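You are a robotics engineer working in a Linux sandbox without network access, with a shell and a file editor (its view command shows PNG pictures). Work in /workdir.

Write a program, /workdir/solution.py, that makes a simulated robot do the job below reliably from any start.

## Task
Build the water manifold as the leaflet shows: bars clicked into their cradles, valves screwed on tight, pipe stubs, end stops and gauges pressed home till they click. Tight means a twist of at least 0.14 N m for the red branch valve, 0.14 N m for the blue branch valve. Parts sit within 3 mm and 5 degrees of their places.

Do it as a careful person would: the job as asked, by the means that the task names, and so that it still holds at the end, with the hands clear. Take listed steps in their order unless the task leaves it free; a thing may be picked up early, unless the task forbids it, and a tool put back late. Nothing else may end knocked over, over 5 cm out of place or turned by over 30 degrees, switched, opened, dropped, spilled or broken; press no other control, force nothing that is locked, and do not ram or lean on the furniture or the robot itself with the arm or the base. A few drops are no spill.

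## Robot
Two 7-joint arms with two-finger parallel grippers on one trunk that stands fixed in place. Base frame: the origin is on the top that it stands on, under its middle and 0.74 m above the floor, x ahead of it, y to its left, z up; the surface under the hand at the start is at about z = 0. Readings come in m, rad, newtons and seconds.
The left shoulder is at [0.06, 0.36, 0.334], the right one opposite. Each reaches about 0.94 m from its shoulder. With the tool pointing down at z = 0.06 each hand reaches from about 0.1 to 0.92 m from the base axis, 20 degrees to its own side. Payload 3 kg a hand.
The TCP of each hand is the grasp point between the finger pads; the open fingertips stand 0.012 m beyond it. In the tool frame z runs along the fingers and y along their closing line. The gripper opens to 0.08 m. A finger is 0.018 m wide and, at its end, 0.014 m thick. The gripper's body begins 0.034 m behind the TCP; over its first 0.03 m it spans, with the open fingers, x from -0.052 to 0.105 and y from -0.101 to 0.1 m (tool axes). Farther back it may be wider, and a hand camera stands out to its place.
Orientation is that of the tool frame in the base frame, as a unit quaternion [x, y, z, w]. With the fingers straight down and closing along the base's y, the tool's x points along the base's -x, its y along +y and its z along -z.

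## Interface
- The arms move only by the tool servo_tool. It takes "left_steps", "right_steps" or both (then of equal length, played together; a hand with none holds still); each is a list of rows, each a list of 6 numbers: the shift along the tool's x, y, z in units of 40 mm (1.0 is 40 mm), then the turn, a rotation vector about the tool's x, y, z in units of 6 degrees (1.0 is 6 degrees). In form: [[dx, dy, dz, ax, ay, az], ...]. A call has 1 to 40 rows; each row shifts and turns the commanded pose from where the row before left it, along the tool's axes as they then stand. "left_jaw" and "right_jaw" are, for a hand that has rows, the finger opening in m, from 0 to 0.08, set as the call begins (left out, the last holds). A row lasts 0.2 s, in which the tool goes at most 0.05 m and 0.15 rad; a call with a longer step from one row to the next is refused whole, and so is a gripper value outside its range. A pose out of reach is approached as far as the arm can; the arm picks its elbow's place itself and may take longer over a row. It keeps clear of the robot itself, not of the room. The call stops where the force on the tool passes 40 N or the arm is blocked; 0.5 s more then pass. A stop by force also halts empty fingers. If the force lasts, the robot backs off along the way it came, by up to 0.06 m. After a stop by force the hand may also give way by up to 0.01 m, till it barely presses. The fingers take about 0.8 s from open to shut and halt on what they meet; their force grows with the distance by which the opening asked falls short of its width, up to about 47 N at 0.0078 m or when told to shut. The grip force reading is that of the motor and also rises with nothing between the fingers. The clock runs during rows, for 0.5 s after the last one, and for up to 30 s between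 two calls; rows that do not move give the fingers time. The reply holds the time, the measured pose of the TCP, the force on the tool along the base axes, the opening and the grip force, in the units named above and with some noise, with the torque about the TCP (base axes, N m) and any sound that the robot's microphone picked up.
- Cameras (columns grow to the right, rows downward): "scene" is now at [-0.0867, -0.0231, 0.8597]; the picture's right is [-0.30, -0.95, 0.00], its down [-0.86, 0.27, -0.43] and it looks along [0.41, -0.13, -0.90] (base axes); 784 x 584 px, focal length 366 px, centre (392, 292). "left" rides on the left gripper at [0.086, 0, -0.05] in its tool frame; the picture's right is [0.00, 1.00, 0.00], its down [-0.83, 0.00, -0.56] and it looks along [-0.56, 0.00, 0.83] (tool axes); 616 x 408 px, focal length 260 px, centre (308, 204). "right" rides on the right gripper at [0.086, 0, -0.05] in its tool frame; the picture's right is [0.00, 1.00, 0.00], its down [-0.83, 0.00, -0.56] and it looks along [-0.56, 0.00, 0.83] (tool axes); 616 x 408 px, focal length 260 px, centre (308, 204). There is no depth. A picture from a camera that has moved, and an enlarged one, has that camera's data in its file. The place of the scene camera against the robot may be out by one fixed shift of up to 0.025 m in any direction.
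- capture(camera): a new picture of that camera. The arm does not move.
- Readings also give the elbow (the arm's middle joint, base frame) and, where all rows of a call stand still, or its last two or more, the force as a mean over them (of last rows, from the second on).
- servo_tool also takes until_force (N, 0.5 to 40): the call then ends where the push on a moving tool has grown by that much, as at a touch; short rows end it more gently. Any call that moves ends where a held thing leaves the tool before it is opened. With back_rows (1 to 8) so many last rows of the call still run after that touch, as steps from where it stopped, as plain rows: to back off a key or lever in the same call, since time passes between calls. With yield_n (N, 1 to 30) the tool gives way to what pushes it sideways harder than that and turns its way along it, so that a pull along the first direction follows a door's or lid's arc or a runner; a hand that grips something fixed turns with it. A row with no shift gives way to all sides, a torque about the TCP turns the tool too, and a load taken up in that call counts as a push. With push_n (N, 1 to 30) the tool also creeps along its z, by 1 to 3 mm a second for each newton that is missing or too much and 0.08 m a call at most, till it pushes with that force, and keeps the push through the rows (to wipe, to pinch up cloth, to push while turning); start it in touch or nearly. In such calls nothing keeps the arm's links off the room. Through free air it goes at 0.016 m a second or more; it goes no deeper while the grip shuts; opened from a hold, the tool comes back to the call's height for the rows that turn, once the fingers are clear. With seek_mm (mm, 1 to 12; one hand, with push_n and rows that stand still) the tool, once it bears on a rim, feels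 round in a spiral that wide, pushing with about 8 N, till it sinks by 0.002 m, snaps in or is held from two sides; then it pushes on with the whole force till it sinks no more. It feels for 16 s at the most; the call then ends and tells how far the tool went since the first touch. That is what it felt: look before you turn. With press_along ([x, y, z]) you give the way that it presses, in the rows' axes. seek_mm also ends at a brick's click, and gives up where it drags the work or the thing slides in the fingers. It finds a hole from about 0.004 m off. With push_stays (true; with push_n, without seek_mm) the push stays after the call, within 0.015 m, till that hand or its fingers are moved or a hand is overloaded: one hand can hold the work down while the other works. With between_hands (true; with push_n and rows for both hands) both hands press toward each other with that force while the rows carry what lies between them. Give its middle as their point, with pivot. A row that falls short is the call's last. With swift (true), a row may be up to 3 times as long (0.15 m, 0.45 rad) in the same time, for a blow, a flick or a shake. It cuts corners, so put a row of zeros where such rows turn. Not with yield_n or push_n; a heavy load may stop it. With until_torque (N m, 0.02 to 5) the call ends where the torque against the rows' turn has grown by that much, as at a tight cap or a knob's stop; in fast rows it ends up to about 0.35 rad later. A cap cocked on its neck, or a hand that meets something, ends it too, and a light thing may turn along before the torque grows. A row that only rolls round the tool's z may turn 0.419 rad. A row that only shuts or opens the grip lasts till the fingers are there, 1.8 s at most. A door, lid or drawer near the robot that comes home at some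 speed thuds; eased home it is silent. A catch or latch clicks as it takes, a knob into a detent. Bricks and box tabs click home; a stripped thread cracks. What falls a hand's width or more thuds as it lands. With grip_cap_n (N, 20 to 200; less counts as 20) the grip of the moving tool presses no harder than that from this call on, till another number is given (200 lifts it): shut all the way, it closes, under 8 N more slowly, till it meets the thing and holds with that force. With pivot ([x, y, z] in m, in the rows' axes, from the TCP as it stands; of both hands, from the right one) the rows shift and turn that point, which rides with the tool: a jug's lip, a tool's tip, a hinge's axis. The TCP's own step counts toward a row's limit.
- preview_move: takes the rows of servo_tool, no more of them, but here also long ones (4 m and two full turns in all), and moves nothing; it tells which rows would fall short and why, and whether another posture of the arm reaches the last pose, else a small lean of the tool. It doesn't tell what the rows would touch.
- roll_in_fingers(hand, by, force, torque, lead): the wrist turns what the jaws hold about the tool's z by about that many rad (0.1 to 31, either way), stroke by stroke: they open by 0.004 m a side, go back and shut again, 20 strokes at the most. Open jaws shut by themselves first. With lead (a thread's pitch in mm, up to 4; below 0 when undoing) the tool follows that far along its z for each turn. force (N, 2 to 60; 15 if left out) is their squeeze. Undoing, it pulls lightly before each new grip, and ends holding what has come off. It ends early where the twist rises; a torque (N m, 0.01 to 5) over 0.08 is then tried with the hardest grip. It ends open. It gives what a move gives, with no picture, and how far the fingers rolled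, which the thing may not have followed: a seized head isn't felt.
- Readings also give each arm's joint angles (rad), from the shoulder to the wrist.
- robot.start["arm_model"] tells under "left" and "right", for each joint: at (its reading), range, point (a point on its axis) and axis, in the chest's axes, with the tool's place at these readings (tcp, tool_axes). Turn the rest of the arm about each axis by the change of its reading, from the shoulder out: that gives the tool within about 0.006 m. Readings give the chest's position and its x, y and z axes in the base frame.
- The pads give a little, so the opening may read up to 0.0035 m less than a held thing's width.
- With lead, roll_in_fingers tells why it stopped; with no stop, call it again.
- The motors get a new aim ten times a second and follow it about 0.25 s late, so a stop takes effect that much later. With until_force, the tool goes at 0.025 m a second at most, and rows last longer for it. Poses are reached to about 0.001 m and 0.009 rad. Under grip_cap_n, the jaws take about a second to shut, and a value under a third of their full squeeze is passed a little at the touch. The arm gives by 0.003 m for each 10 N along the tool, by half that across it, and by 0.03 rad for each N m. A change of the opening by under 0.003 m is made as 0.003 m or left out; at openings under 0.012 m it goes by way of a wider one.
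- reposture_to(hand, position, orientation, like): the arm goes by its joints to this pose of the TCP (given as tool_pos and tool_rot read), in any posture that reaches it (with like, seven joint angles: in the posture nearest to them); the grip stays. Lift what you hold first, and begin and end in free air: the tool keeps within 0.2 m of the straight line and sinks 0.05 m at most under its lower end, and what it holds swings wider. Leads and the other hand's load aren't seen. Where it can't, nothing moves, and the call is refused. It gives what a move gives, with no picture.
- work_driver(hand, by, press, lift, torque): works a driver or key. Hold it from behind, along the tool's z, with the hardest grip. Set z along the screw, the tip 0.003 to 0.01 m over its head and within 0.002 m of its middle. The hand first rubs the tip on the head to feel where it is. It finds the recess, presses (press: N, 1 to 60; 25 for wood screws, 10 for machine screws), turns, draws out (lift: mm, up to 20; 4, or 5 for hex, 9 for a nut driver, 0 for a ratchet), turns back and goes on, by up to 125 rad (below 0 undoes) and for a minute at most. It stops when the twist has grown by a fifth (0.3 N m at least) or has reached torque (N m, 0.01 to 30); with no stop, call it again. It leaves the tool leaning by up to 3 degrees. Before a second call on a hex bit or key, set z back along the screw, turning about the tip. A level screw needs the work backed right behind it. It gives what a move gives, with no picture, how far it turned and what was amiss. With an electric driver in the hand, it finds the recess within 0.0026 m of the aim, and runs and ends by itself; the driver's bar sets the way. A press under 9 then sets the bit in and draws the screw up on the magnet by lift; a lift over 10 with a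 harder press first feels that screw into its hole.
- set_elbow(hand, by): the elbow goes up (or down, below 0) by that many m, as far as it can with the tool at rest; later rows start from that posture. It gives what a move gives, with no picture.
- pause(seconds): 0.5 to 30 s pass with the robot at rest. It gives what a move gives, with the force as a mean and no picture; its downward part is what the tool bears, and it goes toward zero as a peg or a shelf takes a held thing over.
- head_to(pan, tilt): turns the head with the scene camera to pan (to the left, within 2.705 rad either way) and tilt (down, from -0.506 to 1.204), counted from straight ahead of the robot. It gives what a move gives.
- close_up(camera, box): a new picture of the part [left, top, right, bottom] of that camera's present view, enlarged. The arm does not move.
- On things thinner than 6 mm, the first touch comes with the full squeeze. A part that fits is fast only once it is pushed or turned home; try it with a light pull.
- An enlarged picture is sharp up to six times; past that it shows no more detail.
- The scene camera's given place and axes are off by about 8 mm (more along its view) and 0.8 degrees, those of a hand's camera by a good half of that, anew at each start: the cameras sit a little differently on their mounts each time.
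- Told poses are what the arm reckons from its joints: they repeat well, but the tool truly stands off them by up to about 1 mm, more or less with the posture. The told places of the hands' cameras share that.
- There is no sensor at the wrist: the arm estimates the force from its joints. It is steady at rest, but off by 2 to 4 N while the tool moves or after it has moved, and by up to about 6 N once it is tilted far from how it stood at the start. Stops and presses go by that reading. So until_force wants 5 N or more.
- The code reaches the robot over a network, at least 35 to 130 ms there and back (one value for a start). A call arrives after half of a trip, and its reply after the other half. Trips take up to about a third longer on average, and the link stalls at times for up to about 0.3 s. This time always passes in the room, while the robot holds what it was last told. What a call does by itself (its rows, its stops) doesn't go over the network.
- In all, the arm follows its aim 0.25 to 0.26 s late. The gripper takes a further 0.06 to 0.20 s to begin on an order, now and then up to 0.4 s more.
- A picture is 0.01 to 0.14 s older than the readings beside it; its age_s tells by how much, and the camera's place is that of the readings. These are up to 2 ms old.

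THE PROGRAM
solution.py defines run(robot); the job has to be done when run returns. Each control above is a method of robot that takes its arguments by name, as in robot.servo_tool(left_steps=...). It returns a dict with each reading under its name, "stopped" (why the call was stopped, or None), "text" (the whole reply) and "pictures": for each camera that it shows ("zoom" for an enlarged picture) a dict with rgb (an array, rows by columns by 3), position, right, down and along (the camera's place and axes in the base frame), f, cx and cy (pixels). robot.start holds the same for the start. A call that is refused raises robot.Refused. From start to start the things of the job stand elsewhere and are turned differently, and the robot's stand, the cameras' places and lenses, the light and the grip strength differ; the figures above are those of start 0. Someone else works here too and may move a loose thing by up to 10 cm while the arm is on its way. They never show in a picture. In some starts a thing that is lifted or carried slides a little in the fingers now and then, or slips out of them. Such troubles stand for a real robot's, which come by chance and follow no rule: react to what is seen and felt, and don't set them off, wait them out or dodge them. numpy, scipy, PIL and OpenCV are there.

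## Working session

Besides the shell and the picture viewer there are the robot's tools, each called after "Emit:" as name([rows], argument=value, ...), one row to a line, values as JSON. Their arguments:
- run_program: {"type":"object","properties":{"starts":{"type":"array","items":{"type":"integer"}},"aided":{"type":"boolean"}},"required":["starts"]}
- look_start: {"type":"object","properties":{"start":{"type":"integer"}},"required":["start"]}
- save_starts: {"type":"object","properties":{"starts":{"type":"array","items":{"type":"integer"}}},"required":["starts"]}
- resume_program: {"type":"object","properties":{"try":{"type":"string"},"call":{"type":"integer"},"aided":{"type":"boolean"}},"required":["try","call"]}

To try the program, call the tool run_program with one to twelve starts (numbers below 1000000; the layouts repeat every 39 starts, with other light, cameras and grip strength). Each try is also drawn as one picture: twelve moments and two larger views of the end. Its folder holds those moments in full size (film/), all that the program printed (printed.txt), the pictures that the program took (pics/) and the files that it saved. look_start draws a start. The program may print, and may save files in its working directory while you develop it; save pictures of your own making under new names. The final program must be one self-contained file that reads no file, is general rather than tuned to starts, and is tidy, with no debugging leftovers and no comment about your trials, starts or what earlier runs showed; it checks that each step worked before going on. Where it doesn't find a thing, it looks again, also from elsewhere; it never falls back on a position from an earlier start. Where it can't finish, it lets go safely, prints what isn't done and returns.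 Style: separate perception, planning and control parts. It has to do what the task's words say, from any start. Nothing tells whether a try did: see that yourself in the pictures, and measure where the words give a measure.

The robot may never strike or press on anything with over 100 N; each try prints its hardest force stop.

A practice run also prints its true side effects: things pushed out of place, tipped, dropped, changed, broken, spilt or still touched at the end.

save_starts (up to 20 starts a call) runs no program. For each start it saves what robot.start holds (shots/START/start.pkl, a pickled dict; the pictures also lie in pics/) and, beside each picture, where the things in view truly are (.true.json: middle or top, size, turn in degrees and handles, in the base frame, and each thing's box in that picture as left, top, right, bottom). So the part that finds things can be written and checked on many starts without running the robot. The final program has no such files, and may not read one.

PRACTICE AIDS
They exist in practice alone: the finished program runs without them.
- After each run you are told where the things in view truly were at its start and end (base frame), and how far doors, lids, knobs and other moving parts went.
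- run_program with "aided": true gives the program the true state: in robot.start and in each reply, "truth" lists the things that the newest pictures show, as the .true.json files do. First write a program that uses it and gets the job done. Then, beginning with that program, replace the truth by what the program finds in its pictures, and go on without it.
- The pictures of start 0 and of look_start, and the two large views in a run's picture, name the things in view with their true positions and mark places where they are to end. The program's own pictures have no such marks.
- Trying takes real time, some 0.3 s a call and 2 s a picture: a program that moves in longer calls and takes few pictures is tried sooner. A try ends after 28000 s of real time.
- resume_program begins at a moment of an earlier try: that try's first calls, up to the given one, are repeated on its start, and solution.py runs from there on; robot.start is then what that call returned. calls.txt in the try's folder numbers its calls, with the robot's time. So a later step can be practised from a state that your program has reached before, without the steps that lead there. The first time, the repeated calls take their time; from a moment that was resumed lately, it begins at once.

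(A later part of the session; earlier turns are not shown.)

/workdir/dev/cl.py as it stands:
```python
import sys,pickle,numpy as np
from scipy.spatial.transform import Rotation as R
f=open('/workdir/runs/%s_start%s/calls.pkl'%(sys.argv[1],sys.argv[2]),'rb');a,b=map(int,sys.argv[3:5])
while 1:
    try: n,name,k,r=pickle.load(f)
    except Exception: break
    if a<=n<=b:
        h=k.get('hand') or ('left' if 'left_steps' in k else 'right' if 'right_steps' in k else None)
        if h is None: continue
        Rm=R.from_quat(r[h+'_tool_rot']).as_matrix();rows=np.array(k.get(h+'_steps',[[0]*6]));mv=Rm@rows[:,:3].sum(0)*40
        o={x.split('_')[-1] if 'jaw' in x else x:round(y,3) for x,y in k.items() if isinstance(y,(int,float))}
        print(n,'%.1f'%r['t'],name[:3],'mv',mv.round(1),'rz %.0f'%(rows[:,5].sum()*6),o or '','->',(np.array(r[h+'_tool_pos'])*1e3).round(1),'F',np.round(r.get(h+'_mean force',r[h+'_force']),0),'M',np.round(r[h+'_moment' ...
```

View /workdir/v/a.png

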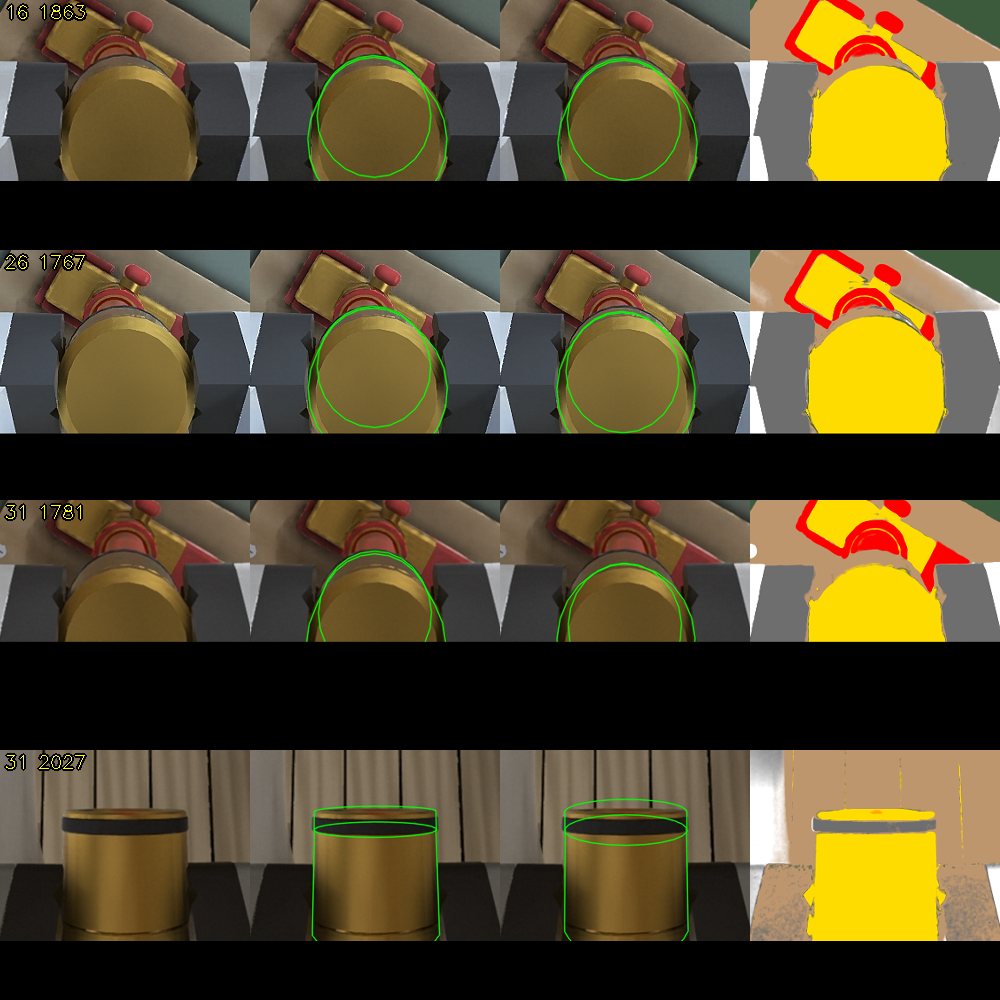

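```bash
cd /workdir && for s in 16 25 34; do echo "== $s"; for n in $(grep -E "heard.*pop" runs/036_start$s/log.txt | sed -E 's/.*#([0-9]+) .*/\1/'); do grep -E "PLAN|SCREW" runs/036_start$s/log.txt | awk -v n=$n '{split($2,a,"#"); if (a[2]+0<=n) l=$0} END{print substr(l,1,150)}'; python3 dev/cl.py 036 $s $((n-4)) $((n+3)) | cut -c1-160; done; done
```

```text
== 16
 324.6 #224 PLAN red bar 4s right mount red bar [151.0, 78.4, 20.0] w 28.0 lean [0.0, 0.0] to [218.1, -199.8, 38.0] cost 5.3
265 385.0 ser mv [ 0.  -0.  -1.2] rz 0  -> [ 218.2 -199.6   38.7] F [-1. -2.  1.] M [ 0.29 -0.15 -0.34] w28.1  
266 386.5 ser mv [ 0.  -0.  -1.2] rz 0  -> [ 218.2 -199.8   38.6] F [ 1. -2. 11.] M [ 0.66  0.44 -0.79] w28.1 snap 
267 387.9 ser mv [ 0.2 -0.1  1.4] rz 0  -> [ 218.2 -199.7   38.5] F [-1. -3. -0.] M [ 0.42 -0.69 -0.28] w28.1  
268 389.3 ser mv [ 0.  -0.3 -2.1] rz 0  -> [ 218.2 -199.8   37.8] F [-4.  2. 19.] M [ 0.39  0.41 -0.41] w28.1  
269 390.9 ser mv [-0.3  0.3  3.7] rz 0  -> [ 218.1 -199.5   39.1] F [-2. -2. -5.] M [ 0.39 -0.13 -0.39] w28.1 pop 
270 392.6 ser mv [-0.1 -0.1 -3.3] rz 0  -> [ 218.  -199.9   37.9] F [1. 2. 5.] M [ 0.5   0.48 -0.81] w28.1 snap 
271 394.6 ser mv [0. 0. 0.] rz 0 {'jaw': 0.041} -> [ 218.3 -199.5   39.4] F [-0.  0. -2.] M [ 0.07 -0.03 -0.09] w41.1 pop 
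272 396.1 ser mv [-0.1  0.  45.5] rz 0  -> [ 217.8 -200.8   80.7] F [ 0.  0. -2.] M [ 0.08 -0.07 -0.26] w41.1  
 324.6 #224 PLAN red bar 4s right mount red bar [151.0, 78.4, 20.0] w 28.0 lean [0.0, 0.0] to [218.1, -199.8, 38.0] cost 5.3
267 387.9 ser mv [ 0.2 -0.1  1.4] rz 0  -> [ 218.2 -199.7   38.5] F [-1. -3. -0.] M [ 0.42 -0.69 -0.28] w28.1  
268 389.3 ser mv [ 0.  -0.3 -2.1] rz 0  -> [ 218.2 -199.8   37.8] F [-4.  2. 19.] M [ 0.39  0.41 -0.41] w28.1  
269 390.9 ser mv [-0.3  0.3  3.7] rz 0  -> [ 218.1 -199.5   39.1] F [-2. -2. -5.] M [ 0.39 -0.13 -0.39] w28.1 pop 
270 392.6 ser mv [-0.1 -0.1 -3.3] rz 0  -> [ 218.  -199.9   37.9] F [1. 2. 5.] M [ 0.5   0.48 -0.81] w28.1 snap 
271 394.6 ser mv [0. 0. 0.] rz 0 {'jaw': 0.041} -> [ 218.3 -199.5   39.4] F [-0.  0. -2.] M [ 0.07 -0.03 -0.09] w41.1 pop 
272 396.1 ser mv [-0.1  0.  45.5] rz 0  -> [ 217.8 -200.8   80.7] F [ 0.  0. -2.] M [ 0.08 -0.07 -0.26] w41.1  
273 397.5 ser mv [0. 0. 0.] rz 0 {'jaw': 0.0} -> [238.5 584.6 462.9] F [-2.  1.  0.] M [-0.1  -0.22  0.05] w0.0  
274 399.4 rep mv [0. 0. 0.] rz 0  -> [ 218.2 -200.2  120.1] F [ 0.  0. -2.] M [ 0.11 -0.14 -0.37] w41.1  
== 25
2529.4 #1843 PLAN gauge 2s left mount gauge [285.5, -18.4, 20.0] w 42.0 lean [0.0, 0.0] to [361.8, -330.2, 199.5] cost 2.1
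1870 2562.8 ser mv [-0. -0. -2.] rz 0  -> [ 361.  -330.9  222.1] F [ 0.  0. -1.] M [-0.07  0.06 -0.14] w42.1  
1871 2564.4 ser mv [-0. -0. -3.] rz 0  -> [ 361.  -330.9  218.9] F [-0.  1. -1.] M [-0.13 -0.02 -0.06] w42.1  
1872 2565.9 ser mv [ 0. -0. -3.] rz 0  -> [ 361.1 -330.6  218.1] F [0. 1. 2.] M [-0.06 -0.17 -0.04] w42.1  
1873 2567.5 ser mv [ 0. -0. -3.] rz 0  -> [ 361.3 -330.6  217.9] F [0. 2. 7.] M [ 0.01 -0.12 -0.02] w42.1  
1874 2585.3 ser mv [0. 0. 0.] rz 0 {'push_n': 10, 'seek_mm': 5} -> [ 364.8 -333.4  201.9] F [-1.  2.  6.] M [ 0.43  0.27 -0.13] w42.1 pop 
1875 2586.7 ser mv [-0.2  0.2 -1.5] rz 0  -> [ 364.5 -333.2  201.7] F [-4.  7.  9.] M [ 0.4   0.19 -0.08] w42.1  
1876 2588.1 ser mv [-0.6  0.8 -0.7] rz 0  -> [ 364.2 -333.1  201.5] F [-4.  7.  9.] M [ 0.41  0.2  -0.09] w42.1  
1877 2589.5 ser mv [-0.6  0.8 -0.7] rz 0  -> [ 363.7 -332.6  201.4] F [-5.  6. 10.] M [ 0.36  0.21 -0.06] w42.1  
== 34
 404.2 #298 SCREW blue valve [362.6, 170.4, 48.0]
372 494.0 ser mv [ 0.  -0.   2.7] rz 0  -> [362.6 168.6 113.8] F [-2. -1. -0.] M [ 0.12 -0.2  -0.01] w35.9  
373 497.5 ser mv [0. 0. 0.] rz -300  -> [361.8 168.6 113.9] F [-0.  0. -0.] M [ 0.04 -0.11 -0.04] w35.9  
374 498.8 ser mv [0. 0. 0.] rz 0 {'grip_cap_n': 28, 'jaw': 0.0} -> [361.5 168.5 113.7] F [-2.  0.  1.] M [-0.11 -0.01  0.1 ] w24.1  
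375 500.2 ser mv [-0.   0.  -1.5] rz 0  -> [361.5 168.4 113.7] F [-7.  1.  6.] M [-0.08  0.09  0.07] w24.1  
376 501.4 ser mv [-0.4 -0.1 -0.1] rz 20  -> [362.  168.1 113.6] F [-3.  2.  4.] M [-0.07  0.07  0.21] w24.1 pop 
377 502.5 ser mv [ 0.4 -0.5 -0.1] rz 20  -> [362.  168.5 113.6] F [-5.  4.  5.] M [ 0.18  0.04 -0.01] w24.1  
378 503.6 ser mv [ 0.1  0.4 -0.1] rz 20  -> [362.7 169.1 113.3] F [-4.  5.  8.] M [ 0.09 -0.02  0.07] w24.1  
379 504.9 ser mv [ 0.9  0.3 -0.1] rz 20  -> [362.9 169.6 113.3] F [-6.  6.  8.] M [-0.08 -0.07 -0.05] w24.1  
```

```bash
cd /workdir && wc -l src/*.py && cat src/70_skills.py
```

```text
   124 src/00_head.py
    82 src/10_solids.py
   166 src/12_parts.py
   124 src/20_view.py
   203 src/24_fit.py
   291 src/26_find.py
    99 src/30_scene.py
   142 src/40_kin.py
   178 src/42_room.py
    66 src/44_station.py
   133 src/46_grasp.py
   327 src/48_plan.py
   169 src/60_body.py
   140 src/62_pilot.py
   372 src/70_skills.py
   165 src/80_job.py
  2781 total


# ======================================================================================
# Control: handling the parts
# ======================================================================================

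THREAD_TURNS, THREAD_PITCH = 3, 1.5 * MM
THREAD_PUSH = 13  # N, to set a valve on the start of its thread
TOUCH = 6  # N, a force that is surely more than the reading's error
WEIGHTS = {"bar": 5.5, "valve": 2.0}  # N; the other parts weigh next to nothing
# A part that has gone in stands less than this above its place.
SUNK = {**dict.fromkeys(DEPTHS, 10 * MM), "bar": 3.5 * MM, "valve": 8.3 * MM}


class Astray(Setback):
    """A part is not where it was put."""

    def __init__(self, part):
        super().__init__(f"the {part} is not where it was put")
        self.part = part


class Fitter:
    """Takes parts, sets them down, puts them on and presses them home."""

    def __init__(self, pilot, planner):
        self.pilot, self.planner = pilot, planner
        self.body, self.scene = pilot.body, pilot.scene
        self.move = self.hold = None  # the move whose part is in a hand, and how it sits there

    # --- Taking and leaving -----------------------------------------------------------

    def approach(self, move):
        """Goes over a part and looks; gives the tool pose to take it in, or None if things have changed."""
        hand, thing, planned = move.hand, move.thing, move.thing.pose
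        self.pilot.go_empty(move.pick, move.grasp.opening)
        views = self.pilot.look(hand)
        self.scene.update(views, thing.middle, 0.1)
        if thing in self.scene.loose and not self.scene.confirm(thing, views):
            self.scene.loose.remove(thing)
        tool = thing.pose @ inverse(planned) @ move.grasp.tool
        distance, angle = gap(tool, move.grasp.tool)
        if thing in self.scene.loose and distance < 8 * MM and angle < 10 * DEG and np.isfinite(
                crowding(self.pilot.room(hand), tool[None], Load(move.grasp.opening), PICK_LIFT, 0.7 * MM)[0]):
            return tool
        return None

    def lower(self, hand, tool, force=9):
        """Brings the tool gently to a pose; gives how far above it a touch stopped it."""
        stopped = self.body.glide(hand, tool, until_force=force)
        if stopped and self.body.tool(hand)[2, 3] - tool[2, 3] > 2 * MM:
            before = self.body.force(hand)[2]
            self.body.stay(hand, 2)
            if max(before, self.body.force(hand)[2]) < 3:
                stopped = self.body.glide(hand, tool, until_force=force)
        return max(self.body.tool(hand)[2, 3] - tool[2, 3], 0.0) if stopped else 0.0

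    def lift(self, hand, height):
        return self.body.glide(hand, raised(self.body.aims[hand], height), step=0.012)

    def take(self, move, tool):
        body, hand = self.body, move.hand
        body.glide(hand, raised(tool, PICK_LIFT), still=1)
        if self.lower(hand, raised(tool, 1 * MM)) > 2 * MM:
            raise Setback(f"something is in the way to the {move.thing}")
        body.settle(hand, tool)
        off = (inverse(body.tool(hand)) @ tool)[:3, 3] * (1 - EY)
        body.stay(hand, jaw=0.0)
        if abs(body.width(hand) + 1 * MM - move.grasp.width) > 4.5 * MM:
            body.stay(hand, jaw=move.grasp.opening)
            raise Setback(f"the fingers missed the {move.thing}")
        self.scene.loose.remove(move.thing)
        self.move, self.hold = move, shift(*off) @ move.grasp.hold
        if move.way != "slide":
            self.lift(hand, PICK_LIFT)
        self.check_grip()
        if move.way != "slide" and move.thing.kind == "bar":
            self.study_hold()

    def check_grip(self):
        if self.body.width(self.move.hand) < self.move.grasp.width - 9 * MM:
            raise Setback(f"the {self.move.thing} slipped out of the fingers")

    def held(self):
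        return Thing(self.move.thing.kind, self.move.thing.colour, self.body.tool(self.move.hand) @ self.hold)

    def bring(self, station):
        self.pilot.go(station, Load(self.body.width(station.hand), self.move.thing, self.hold))
        self.check_grip()

    def study_hold(self):
        """Sees how the part sits in the fingers; gives the views."""
        hand = self.move.hand
        views = self.pilot.look(hand, close=True)
        self.check_grip()
        part = self.held()
        if fit_in_hand(part, self.body.tool(hand), self.body.width(hand), views, self.scene.things) > 0.2:
            self.hold = inverse(self.body.tool(hand)) @ part.pose
        return views

    def release(self, lift):
        """Opens the fingers and raises the hand; gives the pose that the part was left in."""
        move, pose = self.move, self.held().pose
        self.body.stay(move.hand, jaw=move.grasp.opening)
        self.move = None
        self.lift(move.hand, lift)
        return pose

    def set_down(self, station, target):
        """Leaves the held part in a pose on the bench."""
        move, hand = self.move, self.move.hand
        self.bring(station)
        self.scene.update(self.study_hold(), target[:3, 3], 0.1, [self.held()])
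        floor = carry(target, move.thing.shape.corners)[:, 2].min()
        for tool in [*between(station.tool, target @ inverse(self.hold), 3)[::-1], station.tool]:
            tool = raised(tool, floor - 0.5 * MM - carry(tool @ self.hold, move.thing.shape.corners)[:, 2].min())
            fall = 1 * MM - carry(tool, Load(move.grasp.opening).shape.corners)[:, 2].min()
            if fall <= 0:
                break
        tool = raised(tool, max(fall, 0))
        self.body.glide(hand, raised(tool, station.lift), still=1)
        zero = self.body.force(hand)
        short = self.lower(hand, tool)
        self.check_grip()
        if short > 10 * MM and not (move.thing.racked and self.seek(hand, tool) < 10 * MM):
            raise Setback(f"something is where the {move.thing} was to go")
        self.bear(hand, zero, 1)
        self.leave(station.lift)

    def leave(self, lift):
        """Lets go of a part on the bench, and looks how it came to rest."""
        thing, hand = self.move.thing, self.move.hand
        thing.pose = self.release(lift)
        thing.pose = at_rest(thing.kind, thing.pose, BOARD_TOP * self.scene.on_board(thing))
        self.scene.loose.append(thing)
        if not self.scene.confirm(thing, self.pilot.look(hand)):
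            self.scene.loose.remove(thing)
            self.pilot.look_over(thing.middle)

    def slide(self, move):
        stopped = self.body.glide(move.hand, raised(move.target @ inverse(self.hold), 0.5 * MM), step=0.008, turn=0.05,
                                  until_force=20)
        self.leave(move.drop.lift)
        if stopped:
            raise Setback(f"the {move.thing} would not slide")

    # --- Putting on -------------------------------------------------------------------

    def aim(self, place):
        """Looks at the held part and at what it goes on; gives the tool pose that has the part home."""
        views, nominal = self.study_hold(), place.base.part if place.base else self.scene.board
        base = Thing(nominal.kind, nominal.colour, nominal.pose)
        turn = 0.0 if base.kind in ROUND else 0.1 if base.kind == "valve" else 0.004
        others = without(self.scene.things, nominal) + [self.held()]
        if fit(base, views, others, frame(p=base.middle), (1.5 * MM, 1.5 * MM, 0, 0, 0, turn)) < 0.15:
            base.pose = nominal.pose
            score, _, shown = agreement(base, views, others)
            if place.base and self.body.pops and score < -0.3 and shown > 0.2:
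                raise Astray(nominal)
        moved = base.pose @ inverse(nominal.pose) if base.kind != "valve" else frame(p=base.pose[:3, 3] - nominal.pose[:3, 3])
        return moved @ self.move.target @ inverse(self.hold)

    def seek(self, hand, home):
        """Feels round for the hole; gives how far above home the tool then is."""
        tool = self.body.tool(hand)
        self.body.stay(hand, 3, push_n=10, seek_mm=5, press_along=(-tool[2, :3]).tolist())
        return self.body.tool(hand)[2, 3] - home[2, 3]

    def feel_down(self, hand, zero, floor, least):
        """Lowers the tool till it bears on something or is this far over a floor; gives how far over it is.

        It gives way sideways, and takes shorter steps near the floor.
        """
        body = self.body
        for _ in range(20):
            excess, height = body.force(hand) - zero, body.tool(hand)[2, 3] - floor
            sideways = GIVE[:2] * excess[:2] * (np.linalg.norm(excess[:2]) > 4)
            if height < least or excess[2] > TOUCH or body.nudge(hand, (*sideways, -3 * MM if height > 5 * MM else -1.2 * MM)):
                break
        return body.tool(hand)[2, 3] - floor

    def put_on(self, place):
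        """Lowers the held part into its place; gives the force reading of no touch, and the tool's height when it's home."""
        body, hand, kind = self.body, self.move.hand, place.part.kind
        for height in DEPTHS[kind] + np.array([18, 5]) * MM:
            home = self.aim(place)
            if gap(home, self.move.drop.tool)[1] > 20 * DEG:
                raise Setback(f"the {place.part} has turned in the fingers")
            stopped = body.glide(hand, raised(home, height), step=0.008, still=2, until_force=12)
            if stopped and gap(body.tool(hand), raised(home, height))[0] > 4 * MM:
                raise Setback(f"something is where the {place.part} was to go")
        body.settle(hand, raised(home, height))
        body.nudge(hand, -2 * MM * EZ)
        zero, level, floor = body.force(hand), body.moment(hand), home[2, 3]
        self.feel_down(hand, zero, floor, 8 * MM)
        borne_at = np.cross(EZ, body.moment(hand) - level)
        if self.feel_down(hand, zero, floor, -3 * MM) > (12 * MM if kind == "bar" else SUNK[kind]):
            self.seek(hand, home)
        if kind == "bar":
            along = place.part.pose[:3, 0]
            self.ease_in(hand, zero, floor, -np.copysign(1, borne_at @ along) * along)
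        self.check_grip()
        return zero, floor

    def ease_in(self, hand, zero, floor, direction):
        """Draws a bar whose end rests on a cradle's wall along till it drops in: one way, then the other."""
        for way, steps in ((direction, 5), (-direction, 9)):
            for _ in range(steps):
                if self.feel_down(hand, zero, floor, -3 * MM) < SUNK["bar"]:
                    return
                if (zero - self.body.force(hand)) @ way > 12 or self.body.nudge(hand, 1 * MM * way):
                    break

    def bear(self, hand, zero, wanted, clicks=np.inf):
        """Makes the hand press down with a force, giving way sideways, unless so many clicks are in before."""
        for _ in range(5):
            excess = self.body.force(hand) - zero - wanted * EZ
            settled = abs(excess[2]) < 2 and np.linalg.norm(excess[:2]) < 4
            if settled or self.body.clicks >= clicks or self.body.nudge(hand, GIVE * excess):
                break

    def press(self, hand, zero, clicks, most=34):
        """Presses down harder and harder till so many clicks are in, and tells whether they are."""
        for wanted in np.linspace(12, most - zero[2], 6):
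            self.bear(hand, zero, wanted, clicks)
        return self.body.clicks >= clicks

    def mount(self, place):
        """Puts the held part on, presses it and lets go. A bar would spring out again if it were clicked in the hand."""
        body, hand, kind, lift = self.body, self.move.hand, place.part.kind, self.move.drop.lift
        self.bring(self.move.drop)
        clicks = body.clicks + (kind != "valve")
        for _ in range(3):
            zero, floor = self.put_on(place)
            if body.tool(hand)[2, 3] < floor + SUNK[kind]:
                if kind == "valve":
                    self.bear(hand, zero, THREAD_PUSH)
                elif kind != "bar":
                    self.press(hand, zero, clicks)
                self.bear(hand, zero, WEIGHTS.get(kind, 0) + 4)
                place.clicks = clicks
                self.scene.mounted.append(place.part)
                self.release(lift)
                return
            self.lift(hand, floor + DEPTHS[kind] + 15 * MM - body.aims[hand][2, 3])
        raise Setback(f"the {place.part} does not go in")

    def press_home(self, part, clicks):
        """Presses on a mounted part with the shut fingers till so many clicks are in."""
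        body, station = self.body, self.planner.pressing_station(part)
        if station is None:
            raise OutOfReach(f"no hand gets over the {part}")
        hand = station.hand
        self.go(station, 0.0)
        self.lower(hand, raised(station.tool, 12 * MM))
        body.nudge(hand, -2 * MM * EZ)
        zero = body.force(hand)
        there = self.feel_down(hand, zero, station.tool[2, 3], -6 * MM) > -5 * MM
        if there and not self.press(hand, zero, clicks, 37):
            body.nudge(hand, -3 * MM * EZ)
        self.lift(hand, station.hover[2, 3] - body.aims[hand][2, 3])
        if not there:
            raise Astray(part)

    def go(self, station, opening):
        """Takes an empty hand to a station, which is shunned from then on if that fails."""
        self.planner.shunned.append(station)
        self.pilot.go_empty(station, opening)
        self.planner.shunned.pop()


class Screwer:
    """Screws a valve down, stroke by stroke, by the flats of its neck.

    A tight valve forces the jaws apart as they turn on. That is felt, and it keeps the twist within bounds.
    The thread has whole turns, so the lever ends up the way it stood when the thread was started.
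    """
    HEIGHT, OPENING = VALVE_TOP + 4 * MM, 36 * MM
    SQUEEZE, LEAN = 28, 1.5 * MM  # N in the grip; how far the hand is pushed down against the arm's give
    FLATS, LEG = 60 * DEG, 20 * DEG
    RISE = 5 * MM  # lifts a valve off its thread, not off its stud

    def __init__(self, fitter, place):
        self.fitter, self.body, self.place, self.valve = fitter, fitter.body, place, place.part
        found = fitter.planner.turning_station(carry(self.valve.pose, self.HEIGHT * EZ), self.OPENING)
        if found is None:
            raise OutOfReach(f"no hand has room to turn the {self.valve}")
        self.station, self.back, self.on = found
        self.hand, self.angle = self.station.hand, 0.0

    def roll(self, angle, offset=None):
        self.angle += angle
        return self.body.roll(self.hand, angle, offset)

    def study(self):
        """The valve on its stud as the hand above sees it from both sides of its lever, and how well that fits."""
        views, rated, valve = [], [], self.valve
        middle, aside = (self.back + self.on) / 2, np.array([35, -35]) * DEG
        facing = middle + wrap(heading(self.station.tool[:3, 0]) - heading(valve.pose[:3, 0]) - middle)
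        for angle in np.clip(facing, self.back + aside[0], self.on - aside[0]) + aside:
            self.roll(angle - self.angle)
            views += self.fitter.pilot.look(self.hand, close=True)[1:]
        others = without(self.fitter.scene.things, valve)
        for yaw in ALL_ROUND[::2]:
            seen = Thing(valve.kind, valve.colour, valve.pose @ shift(z=2 * MM) @ spin(EZ, yaw))
            rated.append((agreement(seen, views, others)[0], seen))
        seen = max(rated, key=lambda r: r[0])[1]
        fit(seen, views, others, seen.pose, (1 * MM, 1 * MM, 3 * MM, 0, 0, 0.3))
        return seen, agreement(seen, views, others)[0]

    def come_down(self, seen, angle):
        """Lowers the open jaws round the neck, square to the first pair of flats from a roll angle on."""
        body, hand = self.body, self.hand
        square = heading(body.aims[hand][:3, 0]) - heading(seen.pose[:3, 0])
        self.roll(angle - self.angle + (square + self.angle - angle) % self.FLATS)
        tool = frame(pointing_down(heading(-body.aims[hand][:3, 0])), (*seen.pose[:2, 3], self.station.tool[2, 3]))
        if self.fitter.lower(hand, tool) > 2 * MM:
            raise Setback(f"something is in the way to the {self.valve}")
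        body.settle(hand, tool)

    def restart_thread(self, seen, turn):
        """Lifts the valve off the start of its thread, and sets it on again turned clockwise by an angle."""
        body, hand = self.body, self.hand
        self.come_down(seen, min(self.back + max(-turn, 0), self.on - self.FLATS))
        free = body.tool(hand)[:3, 3]
        body.stay(hand, jaw=0.0, grip_cap_n=self.SQUEEZE)
        body.nudge(hand, (body.tool(hand)[:3, 3] - free) * (1, 1, 0) + self.RISE * EZ)
        self.roll(np.clip(self.angle + turn, self.back, self.on) - self.angle, np.zeros(3))
        body.nudge(hand, -self.RISE / 2 * EZ)
        zero = body.force(hand)
        for push in (THREAD_PUSH, WEIGHTS["valve"] + 4):
            self.fitter.bear(hand, zero, push)
        body.stay(hand, jaw=self.OPENING, grip_cap_n=200)
        self.fitter.lift(hand, self.station.lift)

    def stroke(self):
        """Grips the valve and turns it, following it down and sideways; gives the angle, and whether it's tight."""
        body, hand, start, widths, tight = self.body, self.hand, self.angle, [], False
        free, sinks = body.tool(hand)[:3, 3], THREAD_PITCH * self.LEG / (2 * np.pi)
        body.stay(hand, jaw=0.0, grip_cap_n=self.SQUEEZE)
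        body.nudge(hand, -self.LEAN * EZ)
        while self.angle + self.LEG <= self.on and not tight:
            widths.append(body.width(hand))
            pulled = (body.tool(hand)[:3, 3] - free) * (1, 1, 0)
            free = free + pulled
            if self.roll(self.LEG, pulled - sinks * EZ):
                break
            tight = body.width(hand) > min(widths) + 0.5 * MM
        body.stay(hand, jaw=self.OPENING, grip_cap_n=200)
        body.nudge(hand, (self.LEAN + len(widths) * sinks) * EZ)
        return self.angle - start, tight

    def screw(self):
        """Sets the lever the way the leaflet shows it, and turns the valve down its thread and tight."""
        place, turned, tight = self.place, 0.0, False
        self.fitter.go(self.station, self.OPENING)
        for tries_left in (2, 1, 0):
            seen, score = self.study()
            if score < 0.15 and not place.turns:
                raise Astray(self.valve)
            turn = wrap(heading(seen.pose[:3, 0]) - heading(self.valve.pose[:3, 0]))
            if place.turns or abs(turn) < 3.3 * DEG or not tries_left:
                break
            self.restart_thread(seen, turn)
        self.come_down(seen, self.back)
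        while turned < 2 * np.pi * (THREAD_TURNS + 1) and not tight:
            self.roll(-((self.angle - self.back) // self.FLATS) * self.FLATS)
            angle, tight = self.stroke()
            turned += angle
        self.fitter.lift(self.hand, self.station.lift)
        place.turns += turned / (2 * np.pi)
        place.tight = tight and place.turns > THREAD_TURNS - 0.5
```

```bash
cd /workdir && cat src/80_job.py
```

```text
# ======================================================================================
# The job
# ======================================================================================

class Job:
    """Works through the leaflet, and deals with what goes wrong on the way."""

    def __init__(self, robot):
        self.body = Body(robot)
        self.pilot = Pilot(self.body)
        self.scene = self.pilot.scene
        self.planner = Planner(self.body.arms, self.scene, self.body.posture)
        self.fitter = Fitter(self.pilot, self.planner)
        self.places, self.mendings = [], 0

    def carry_out(self, move, place=None):
        """Makes a move, unless the look before it shows that it has to be planned anew."""
        fitter = self.fitter
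        try:
            tool = fitter.approach(move)
            if tool is None:
                if move.thing not in self.scene.loose and self.scene.missing():
                    self.planner.shunned.append(move.pick)
                    self.pilot.look_over(move.thing.middle)
                return
            fitter.take(move, tool)
            if move.way == "mount":
                fitter.mount(place)
            elif move.way == "slide":
                fitter.slide(move)
            else:
                fitter.set_down(move.drop, move.target)
        except Setback as setback:
            self.planner.shunned += [move.drop if fitter.move else move.pick] * (1 + isinstance(setback, OutOfReach))
            self.recover(move.hand, setback)

    def recover(self, hand, setback):
        """Puts back what a hand still holds, gets it clear, and looks how things stand."""
        fitter, where = self.fitter, self.body.tool(hand)[:3, 3]
        if where[2] < 0.25:
            fitter.lift(hand, 0.04)
        if fitter.move and self.body.width(hand) > 5 * MM:
            where = fitter.move.thing.middle
            try:
                fitter.set_down(fitter.move.pick, fitter.move.thing.pose)
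            except Setback as new_setback:
                setback = new_setback
                self.let_go()
        fitter.move = None
        if isinstance(setback, Astray):
            where = setback.part.middle
            self.undo(next(place for place in self.places if place.part is setback.part))
        if self.scene.missing() or not isinstance(setback, OutOfReach):
            self.pilot.look_over(where)

    def undo(self, place):
        """Counts a mounted part among the loose ones again, unless it is screwed on or carries another."""
        place.done = False
        if not place.turns and not any(p.base is place and p.part in self.scene.mounted for p in self.places):
            self.scene.mounted.remove(place.part)
            self.scene.loose.append(Thing(place.part.kind, place.part.colour, place.part.pose))
            place.clicks = 0

    def let_go(self):
        """Lowers a held part onto whatever is under it, and opens the fingers."""
        fitter = self.fitter
        if fitter.move:
            hand = fitter.move.hand
            tool = self.body.tool(hand)
            if self.body.width(hand) > 5 * MM:
                fitter.lower(hand, raised(tool, -fitter.held().points[:, 2].min()))
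            fitter.release(PICK_LIFT)

    def fetch(self, place):
        """Gets a part to its place."""
        offsets = iter([(0, 0), (0.06, 0.06), (-0.04, -0.06)])
        for _ in range(14):
            self.mend(place)
            if place.part in self.scene.mounted or (place.base and not place.base.done):
                return
            move = self.planner.next_move(place)
            if move:
                self.carry_out(move, place)
            elif (offset := next(offsets, None)) is not None:
                self.pilot.look_everywhere(offset)
            else:
                return

    def attempt(self, skill, *arguments):
        try:
            skill(*arguments)
        except Setback as setback:
            self.recover(min(HANDS, key=lambda h: self.body.tool(h)[2, 3]), setback)

    def screw(self, place):
        Screwer(self.fitter, place).screw()

    def press(self, part, clicks):
        """Presses on a mounted part if a click is wanting."""
        if part in self.scene.mounted and self.body.clicks < clicks:
            self.attempt(self.fitter.press_home, part, clicks)

    def mend(self, place):
        """Presses the bars again, that of a place first, where a click is wanting and a thing was heard to spring out."""
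        clicks = max(place.clicks, self.clicks_due())
        if self.body.clicks < clicks and self.mendings < 2 * self.body.pops:
            self.mendings += 1
            bars = [p.part for p in self.places if p.done and p.base is None]
            for bar in sorted(bars, key=lambda bar: bar is not place.bar):
                self.press(bar, clicks)

    def fasten(self, place):
        """Presses a mounted part till it clicks, or screws it tight. A bar that stays loose is to be put on anew."""
        is_valve = place.part.kind == "valve"
        for _ in range(3):
            if not is_valve:
                self.press(place.part, place.clicks)
            self.mend(place)
            if is_valve and place.part in self.scene.mounted and not place.tight and place.turns < 2 * THREAD_TURNS + 1:
                self.attempt(self.screw, place)
        if place.part in self.scene.mounted:
            place.done = place.tight if is_valve else self.body.clicks >= place.clicks
            if not place.done and place.base is None:
                self.undo(place)

    def clicks_due(self):
        return sum(place.done and place.part.kind != "valve" for place in self.places)

    def work(self):
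        self.pilot.survey()
        self.places = leaflet_steps(self.scene.board)
        for thing in list(self.planner.hemmed_in(self.places)):
            move = thing in self.scene.loose and self.planner.first_of([(thing, None, 1)])
            if move:
                self.carry_out(move)
        for place in self.places * 2:
            for _ in range(2):
                if not place.done and (place.base is None or place.base.done):
                    self.fetch(place)
                    self.fasten(place)
        for place in self.places:
            if place.done and place.part.kind in ("bar", "end stop", "gauge"):
                self.press(place.part, self.clicks_due())

    def finish(self):
        """Gets the hands clear, and tells what is left undone."""
        self.let_go()
        for hand in HANDS:
            try:
                self.pilot.park(hand)
            except Setback:
                self.fitter.lift(hand, 0.1)
        undone = [str(place.part) for place in self.places if not place.done]
        print("Not done: " + ", ".join(undone) if undone or not self.places else "The manifold is built.")


def run(robot):
    job = Job(robot)
    try:
        job.work()
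    except (Setback, robot.Refused) as trouble:
        print(f"The work had to stop: {trouble}")
    job.finish()
```

```bash
cd /workdir && cat src/60_body.py src/62_pilot.py
```

```text
# ======================================================================================
# Control: the robot's calls
# ======================================================================================

GIVE = np.array([0.12, 0.12, 0.3]) * MM  # how far the arm yields for each newton
PLAY = 0.9 * MM  # the arm follows its aim no closer than this


class Setback(Exception):
    """A step did not work out, and the job may go on another way."""


class OutOfReach(Setback):
    """The arm can't do what was planned; nothing has been touched."""


class Body:
    """Moves the arms and keeps their newest readings."""
    ROW_UNITS = np.repeat([40 * MM, 6 * DEG], 3)

    def __init__(self, robot):
        self.robot, self.reading, self.reply = robot, dict(robot.start), {}
        self.snaps = self.pops = 0  # how many things have been heard to click home, and to pop out
        self.arms = {hand: Arm(robot.start, hand) for hand in HANDS}
        self.aims = {hand: self.tool(hand) for hand in HANDS}  # the commanded poses, from which servo rows count

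    def call(self, name, **arguments):
        self.reply = getattr(self.robot, name)(**arguments)
        self.reading.update(self.reply)
        heard = str(self.reply.get("heard", ""))
        self.snaps, self.pops = self.snaps + heard.count("snap"), self.pops + heard.count("pop")
        return self.reply

    @property
    def clicks(self):
        return self.snaps - self.pops

    def tool(self, hand):
        return frame(Rotation.from_quat(self.reading[hand + "_tool_rot"]).as_matrix(), self.reading[hand + "_tool_pos"])

    def posture(self, hand):
        return np.array(self.reading[hand + "_joint angles"])

    def width(self, hand):
        return self.reading[hand + "_gripper_width"]

    def force(self, hand):
        return np.array(self.reply.get(hand + "_mean force", self.reading[hand + "_force"]))

    def moment(self, hand):
        return np.array(self.reading[hand + "_moment"])

    def balls(self, hand):
        return self.arms[hand].balls(self.posture(hand))

    def rest(self, seconds=0.5):
        self.call("pause", seconds=seconds)

    def note_aim(self, hand, aim):
        """Notes the commanded pose; an arm that was stopped or fell short aims where it is."""
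        distance, angle = gap(aim, self.tool(hand))
        self.aims[hand] = self.tool(hand) if self.reply["stopped"] or distance > 20 * MM or angle > 0.1 else aim

    def rows(self, hand, poses, step, turn):
        """Servo rows through a list of poses."""
        rows, here = [], self.aims[hand]
        for goal in poses:
            distance, angle = gap(here, goal)
            for pose in between(here, goal, int(max(distance / step, angle / turn)) + 1):
                move = inverse(here) @ pose
                rows.append(np.r_[move[:3, 3], rotvec(move[:3, :3])] / self.ROW_UNITS)
                here = pose
        return np.array(rows).tolist()

    def reaches(self, hand, goal):
        """Whether the robot itself deems a straight way to a pose possible."""
        rows = self.rows(hand, [goal], 0.02, 0.3)
        return f"{hand} hand would fall short" not in self.robot.preview_move(**{hand + "_steps": rows})

    def servo(self, hand, rows, jaw=None, **options):
        if jaw is not None:
            options[hand + "_jaw"] = float(jaw)
        self.call("servo_tool", **{hand + "_steps": rows}, **options)
        if "push_n" in options:
            self.note_aim(hand, raised(self.tool(hand), -GIVE[2] * options["push_n"]))
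        else:
            self.note_aim(hand, functools.reduce(np.matmul, map(twist, rows * self.ROW_UNITS), self.aims[hand]))
        return self.reply["stopped"]

    def glide(self, hand, *poses, step=0.02, turn=0.1, still=0, **options):
        """Moves the tool on straight lines; tells why it was stopped, if it was."""
        rows = self.rows(hand, poses, step, turn) + [[0.0] * 6] * still
        for first in range(0, len(rows), 40):
            stopped = self.servo(hand, rows[first:first + 40], **options)
            if stopped:
                return stopped
        return None

    def stay(self, hand, rows=1, **options):
        return self.servo(hand, [[0.0] * 6] * rows, **options)

    def nudge(self, hand, offset):
        """Shifts the commanded pose by an offset in the base frame, and waits for the force to settle."""
        return self.glide(hand, shift(*offset) @ self.aims[hand], step=3 * MM, still=3)

    def settle(self, hand, goal):
        """Brings the free tool to a pose, and takes out what it stands off by more than the arm's play."""
        self.glide(hand, goal, step=5 * MM, still=2)
        off = self.tool(hand)[:3, 3] - goal[:3, 3]
        if np.abs(off).max() > PLAY:
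            self.nudge(hand, -off * (np.abs(off) > PLAY))

    def roll(self, hand, angle, offset=None):
        """Rolls the tool about its z: swiftly, or slowly with a small shift (base frame) on the way."""
        n = int(abs(angle) / (0.4 if offset is None else 0.12)) + 1
        along = np.zeros(3) if offset is None else offset @ self.tool(hand)[:3, :3]
        return self.servo(hand, [[*along / (n * 40 * MM), 0.0, 0.0, angle / (n * 6 * DEG)]] * n)

    def set_jaws(self, hand, opening):
        """Sets the empty fingers; they can't make a small change, and go by way of a narrower opening."""
        if 1.5 * MM < abs(self.width(hand) - opening) < 4 * MM and opening > 0.02:
            self.stay(hand, jaw=opening - 8 * MM)
        if abs(self.width(hand) - opening) > 3 * MM:
            self.stay(hand, jaw=opening)

    def swing(self, hand, posture, tool=None, splits=2):
        """Goes by the joints to a posture; where the robot finds no way, by halves, and at last on a straight line."""
        arm = self.arms[hand]
        goal = arm.tool_pose(posture) if tool is None else tool
        try:
            reply = self.call("reposture_to", hand=hand, position=goal[:3, 3].tolist(), like=posture.tolist(),
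                              orientation=Rotation.from_matrix(goal[:3, :3]).as_quat().tolist())
        except self.robot.Refused as refusal:
            if splits:
                self.swing(hand, (self.posture(hand) + posture) / 2, None, splits - 1)
                self.swing(hand, posture, tool, splits - 1)
            elif self.glide(hand, goal, still=1) or gap(self.tool(hand), goal)[0] > 5 * MM:
                raise OutOfReach(f"the {hand} arm can't get there") from refusal
        else:
            self.note_aim(hand, goal)
            if reply["stopped"]:
                raise Setback(f"the {hand} arm was stopped: {reply['stopped']}")

    def travel(self, hand, route, tool=None):
        """Follows a route of postures in legs that are nearly straight for the tool."""
        arm, legs = self.arms[hand], []
        for a, b in zip(route, route[1:]):
            for n in range(1, 9):
                ends = a + np.linspace(0, 1, 2 * n + 1)[:, None] * (b - a)
                places = arm.tool_pose(ends)[:, :3, 3]
                bulge = np.linalg.norm(places[1::2] - (places[:-1:2] + places[2::2]) / 2, axis=1)
                if bulge.max() < 0.04 and np.abs(b - a)[:6].max() / n < 1.3:
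                    break
            legs += list(ends[2::2])
        for k, posture in enumerate(legs):
            self.swing(hand, posture, tool if k == len(legs) - 1 else None)

    def picture(self, hand, box=None):
        if box is None:
            return self.robot.capture(camera=hand)["pictures"][hand]
        return self.robot.close_up(camera=hand, box=[float(v) for v in box])["pictures"]["zoom"]

    def fine_picture(self, hand):
        """The whole view at twice its size, put together from four enlarged quarters."""
        h, w = np.array(self.robot.start["pictures"][hand]["rgb"].shape[:2]) / 2
        quarters = [[self.picture(hand, (x, y, x + w, y + h)) for x in (0, w)] for y in (0, h)]
        return {**quarters[0][0], "rgb": np.vstack([np.hstack([q["rgb"] for q in row]) for row in quarters])}


# ======================================================================================
# Control: getting about and looking round
# ======================================================================================

class Pilot:
    """Takes the hands to places along free ways, one at a time, and looks from there."""

    def __init__(self, body):
        self.body = body
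        self.scene = Scene([arm.foot for arm in body.arms.values()])
        self.cameras = {h: Camera(body.reading["pictures"][h], body.tool(h)) for h in HANDS}

    def room(self, hand, other_postures=None):
        arms = self.body.arms
        postures = self.body.posture(other(hand))[None] if other_postures is None else other_postures
        return Room(arms[hand], self.scene.things + self.scene.unseen, arms[other(hand)].balls(postures), self.scene.bench)

    def move(self, hand, posture, tool=None, load=None):
        load = load or Load(self.body.width(hand))
        route = Router(self.room(hand), load, self.body.posture(hand), posture).route()
        if route is None:
            raise OutOfReach(f"the {hand} arm has no free way")
        self.body.travel(hand, route, tool)

    def park(self, hand, posture=PARKS[0]):
        if np.abs(self.body.posture(hand) - posture).max() > 0.2:
            self.move(hand, posture)

    def make_room(self, station, load):
        """Parks the other arm in the nearest posture that leaves room at a station."""
        def room_left(park):
            free = self.room(station.hand, park[None]).link_clearance(np.array([station.low, station.posture]), load)
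            return min(free.min(), 10 * MM)
        idle = other(station.hand)
        self.park(idle, max(sorted(PARKS, key=lambda park: np.abs(park - self.body.posture(idle)).max()), key=room_left))

    def go(self, station, load):
        self.make_room(station, load)
        self.move(station.hand, station.posture, station.hover, load)
        if station.lift and not self.body.reaches(station.hand, station.tool):
            raise OutOfReach(f"the {station.hand} hand can't get down there")

    def go_empty(self, station, opening):
        """Takes an empty hand to a station. Its fingers open only there, where they are known to have room."""
        body, hand = self.body, station.hand
        body.set_jaws(hand, min(opening, body.width(hand)))
        self.go(station, Load(body.width(hand)))
        body.set_jaws(hand, opening)

    def shot(self, hand, picture):
        own = self.body.balls(hand)[:len(ARM_BALLS)]
        return Shot(picture, self.body.tool(hand), self.body.width(hand), np.r_[own, self.body.balls(other(hand))])

    def reach(self, hand, tools):
        """Takes a hand to the handiest of some tool poses and opens it wide, if it can get to one."""
        station = cheapest(stations(self.room(hand, PARKS), tools, Load(WIDE_OPEN), 0.0, self.body.posture(hand)))
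        if station is None:
            return False
        try:
            self.go_empty(station, WIDE_OPEN)
        except Setback:
            return False
        self.body.rest()
        return True

    def shoot_over(self, hand, places, height=0.45):
        """Pictures straight down from above those of the places that the hand gets to."""
        return [self.shot(hand, self.body.fine_picture(hand)) for x, y in places
                if self.reach(hand, self.cameras[hand].overhead((x, y, height), ALL_ROUND))]

    def seek_board(self):
        """Looks down on the middle of the bench till the board is seen."""
        for hand, x, y in (("left", 0.33, 0.0), ("left", 0.3, 0.2), ("right", 0.3, -0.2), ("right", 0.4, 0.0)):
            camera = self.cameras[hand]
            for shot in self.shoot_over(hand, [(x, y)], 0.5):
                camera.cast = colour_cast([shot.picture])
                board = find_board(camera.view(shot), self.scene.fixed)
                if board:
                    return board
        raise Setback("the board is nowhere to be seen")

    def sweep(self, hand, offset=(0, 0)):
        """Pictures of one hand's half of the bench."""
        side, y = self.body.arms[hand].side, self.scene.board.middle[1]
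        places = [(0.2, y + side * 0.12), (0.42, y + side * 0.12), (0.52, y + side * 0.42), (0.27, y + side * 0.45)]
        return self.shoot_over(hand, np.add(places + [(0.08, side * 0.62)] * int(side * y > -0.15), offset))

    def circle(self, hand):
        """Pictures of the board from all sides."""
        above = self.scene.board.middle + 0.15 * EZ
        return [self.shot(hand, self.body.picture(hand)) for yaw in ALL_ROUND[3::6]
                if self.reach(hand, frame(pointing_down(yaw + np.array([0, -20, 20]) * DEG), above))]

    def survey(self):
        """Finds the board, learns how the cameras sit, and finds all that is on the bench."""
        scene, wide, board_poses = self.scene, [], []
        scene.set_board(self.seek_board())
        for hand, camera in self.cameras.items():
            far, near = self.sweep(hand), self.circle(hand)
            wide += camera.calibrate(far, near, scene.board) if far else []
            board_poses.append(scene.board.pose)
        scene.board.pose = between(*board_poses, 2)[0]
        leaflet = find_leaflet(wide, scene.board)
        scene.fixed += [leaflet] if leaflet else []
        scene.update(wide)
        scene.unseen = [] if leaflet else scene.unseen[1:]

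    def look(self, hand, close=False):
        """What a hand's camera shows now; `close` adds an enlarged view of what is before the fingers."""
        self.body.rest()
        pictures = [self.body.picture(hand)]
        if close:
            h, w = pictures[0]["rgb"].shape[:2]
            pictures.append(self.body.picture(hand, (0.25 * w, 0.35 * h, 0.75 * w, 0.85 * h)))
        return [self.cameras[hand].view(self.shot(hand, picture)) for picture in pictures]

    def views_over(self, place):
        """Views down on a place from one side after the other, by whichever hand gets there."""
        hands = sorted(HANDS, key=lambda h: abs(np.linalg.norm(self.body.arms[h].foot - place) - 0.4))
        offsets = ((0, 0), (0.04, 0.11), (0.04, -0.11), (0.13, 0), (-0.1, 0), (0.2, 0))
        for hand, offset in itertools.product(hands, offsets):
            yield from map(self.cameras[hand].view, self.shoot_over(hand, [place[:2] + offset], 0.38))

    def look_over(self, place):
        """Looks down on the things round a place, and from more sides if a part is missing."""
        source, views = self.views_over(place), []
        for count in (1, 2):
            views += itertools.islice(source, count)
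            self.scene.update(views, place, 0.22)
            if not self.scene.missing():
                return
        self.scene.add_strays(views, place, 0.25)

    def look_everywhere(self, offset):
        """Looks the whole bench over for what is missing."""
        views = [camera.view(shot) for hand, camera in self.cameras.items() for shot in self.sweep(hand, offset)]
        self.scene.update(views)
        self.scene.add_strays(views)
```

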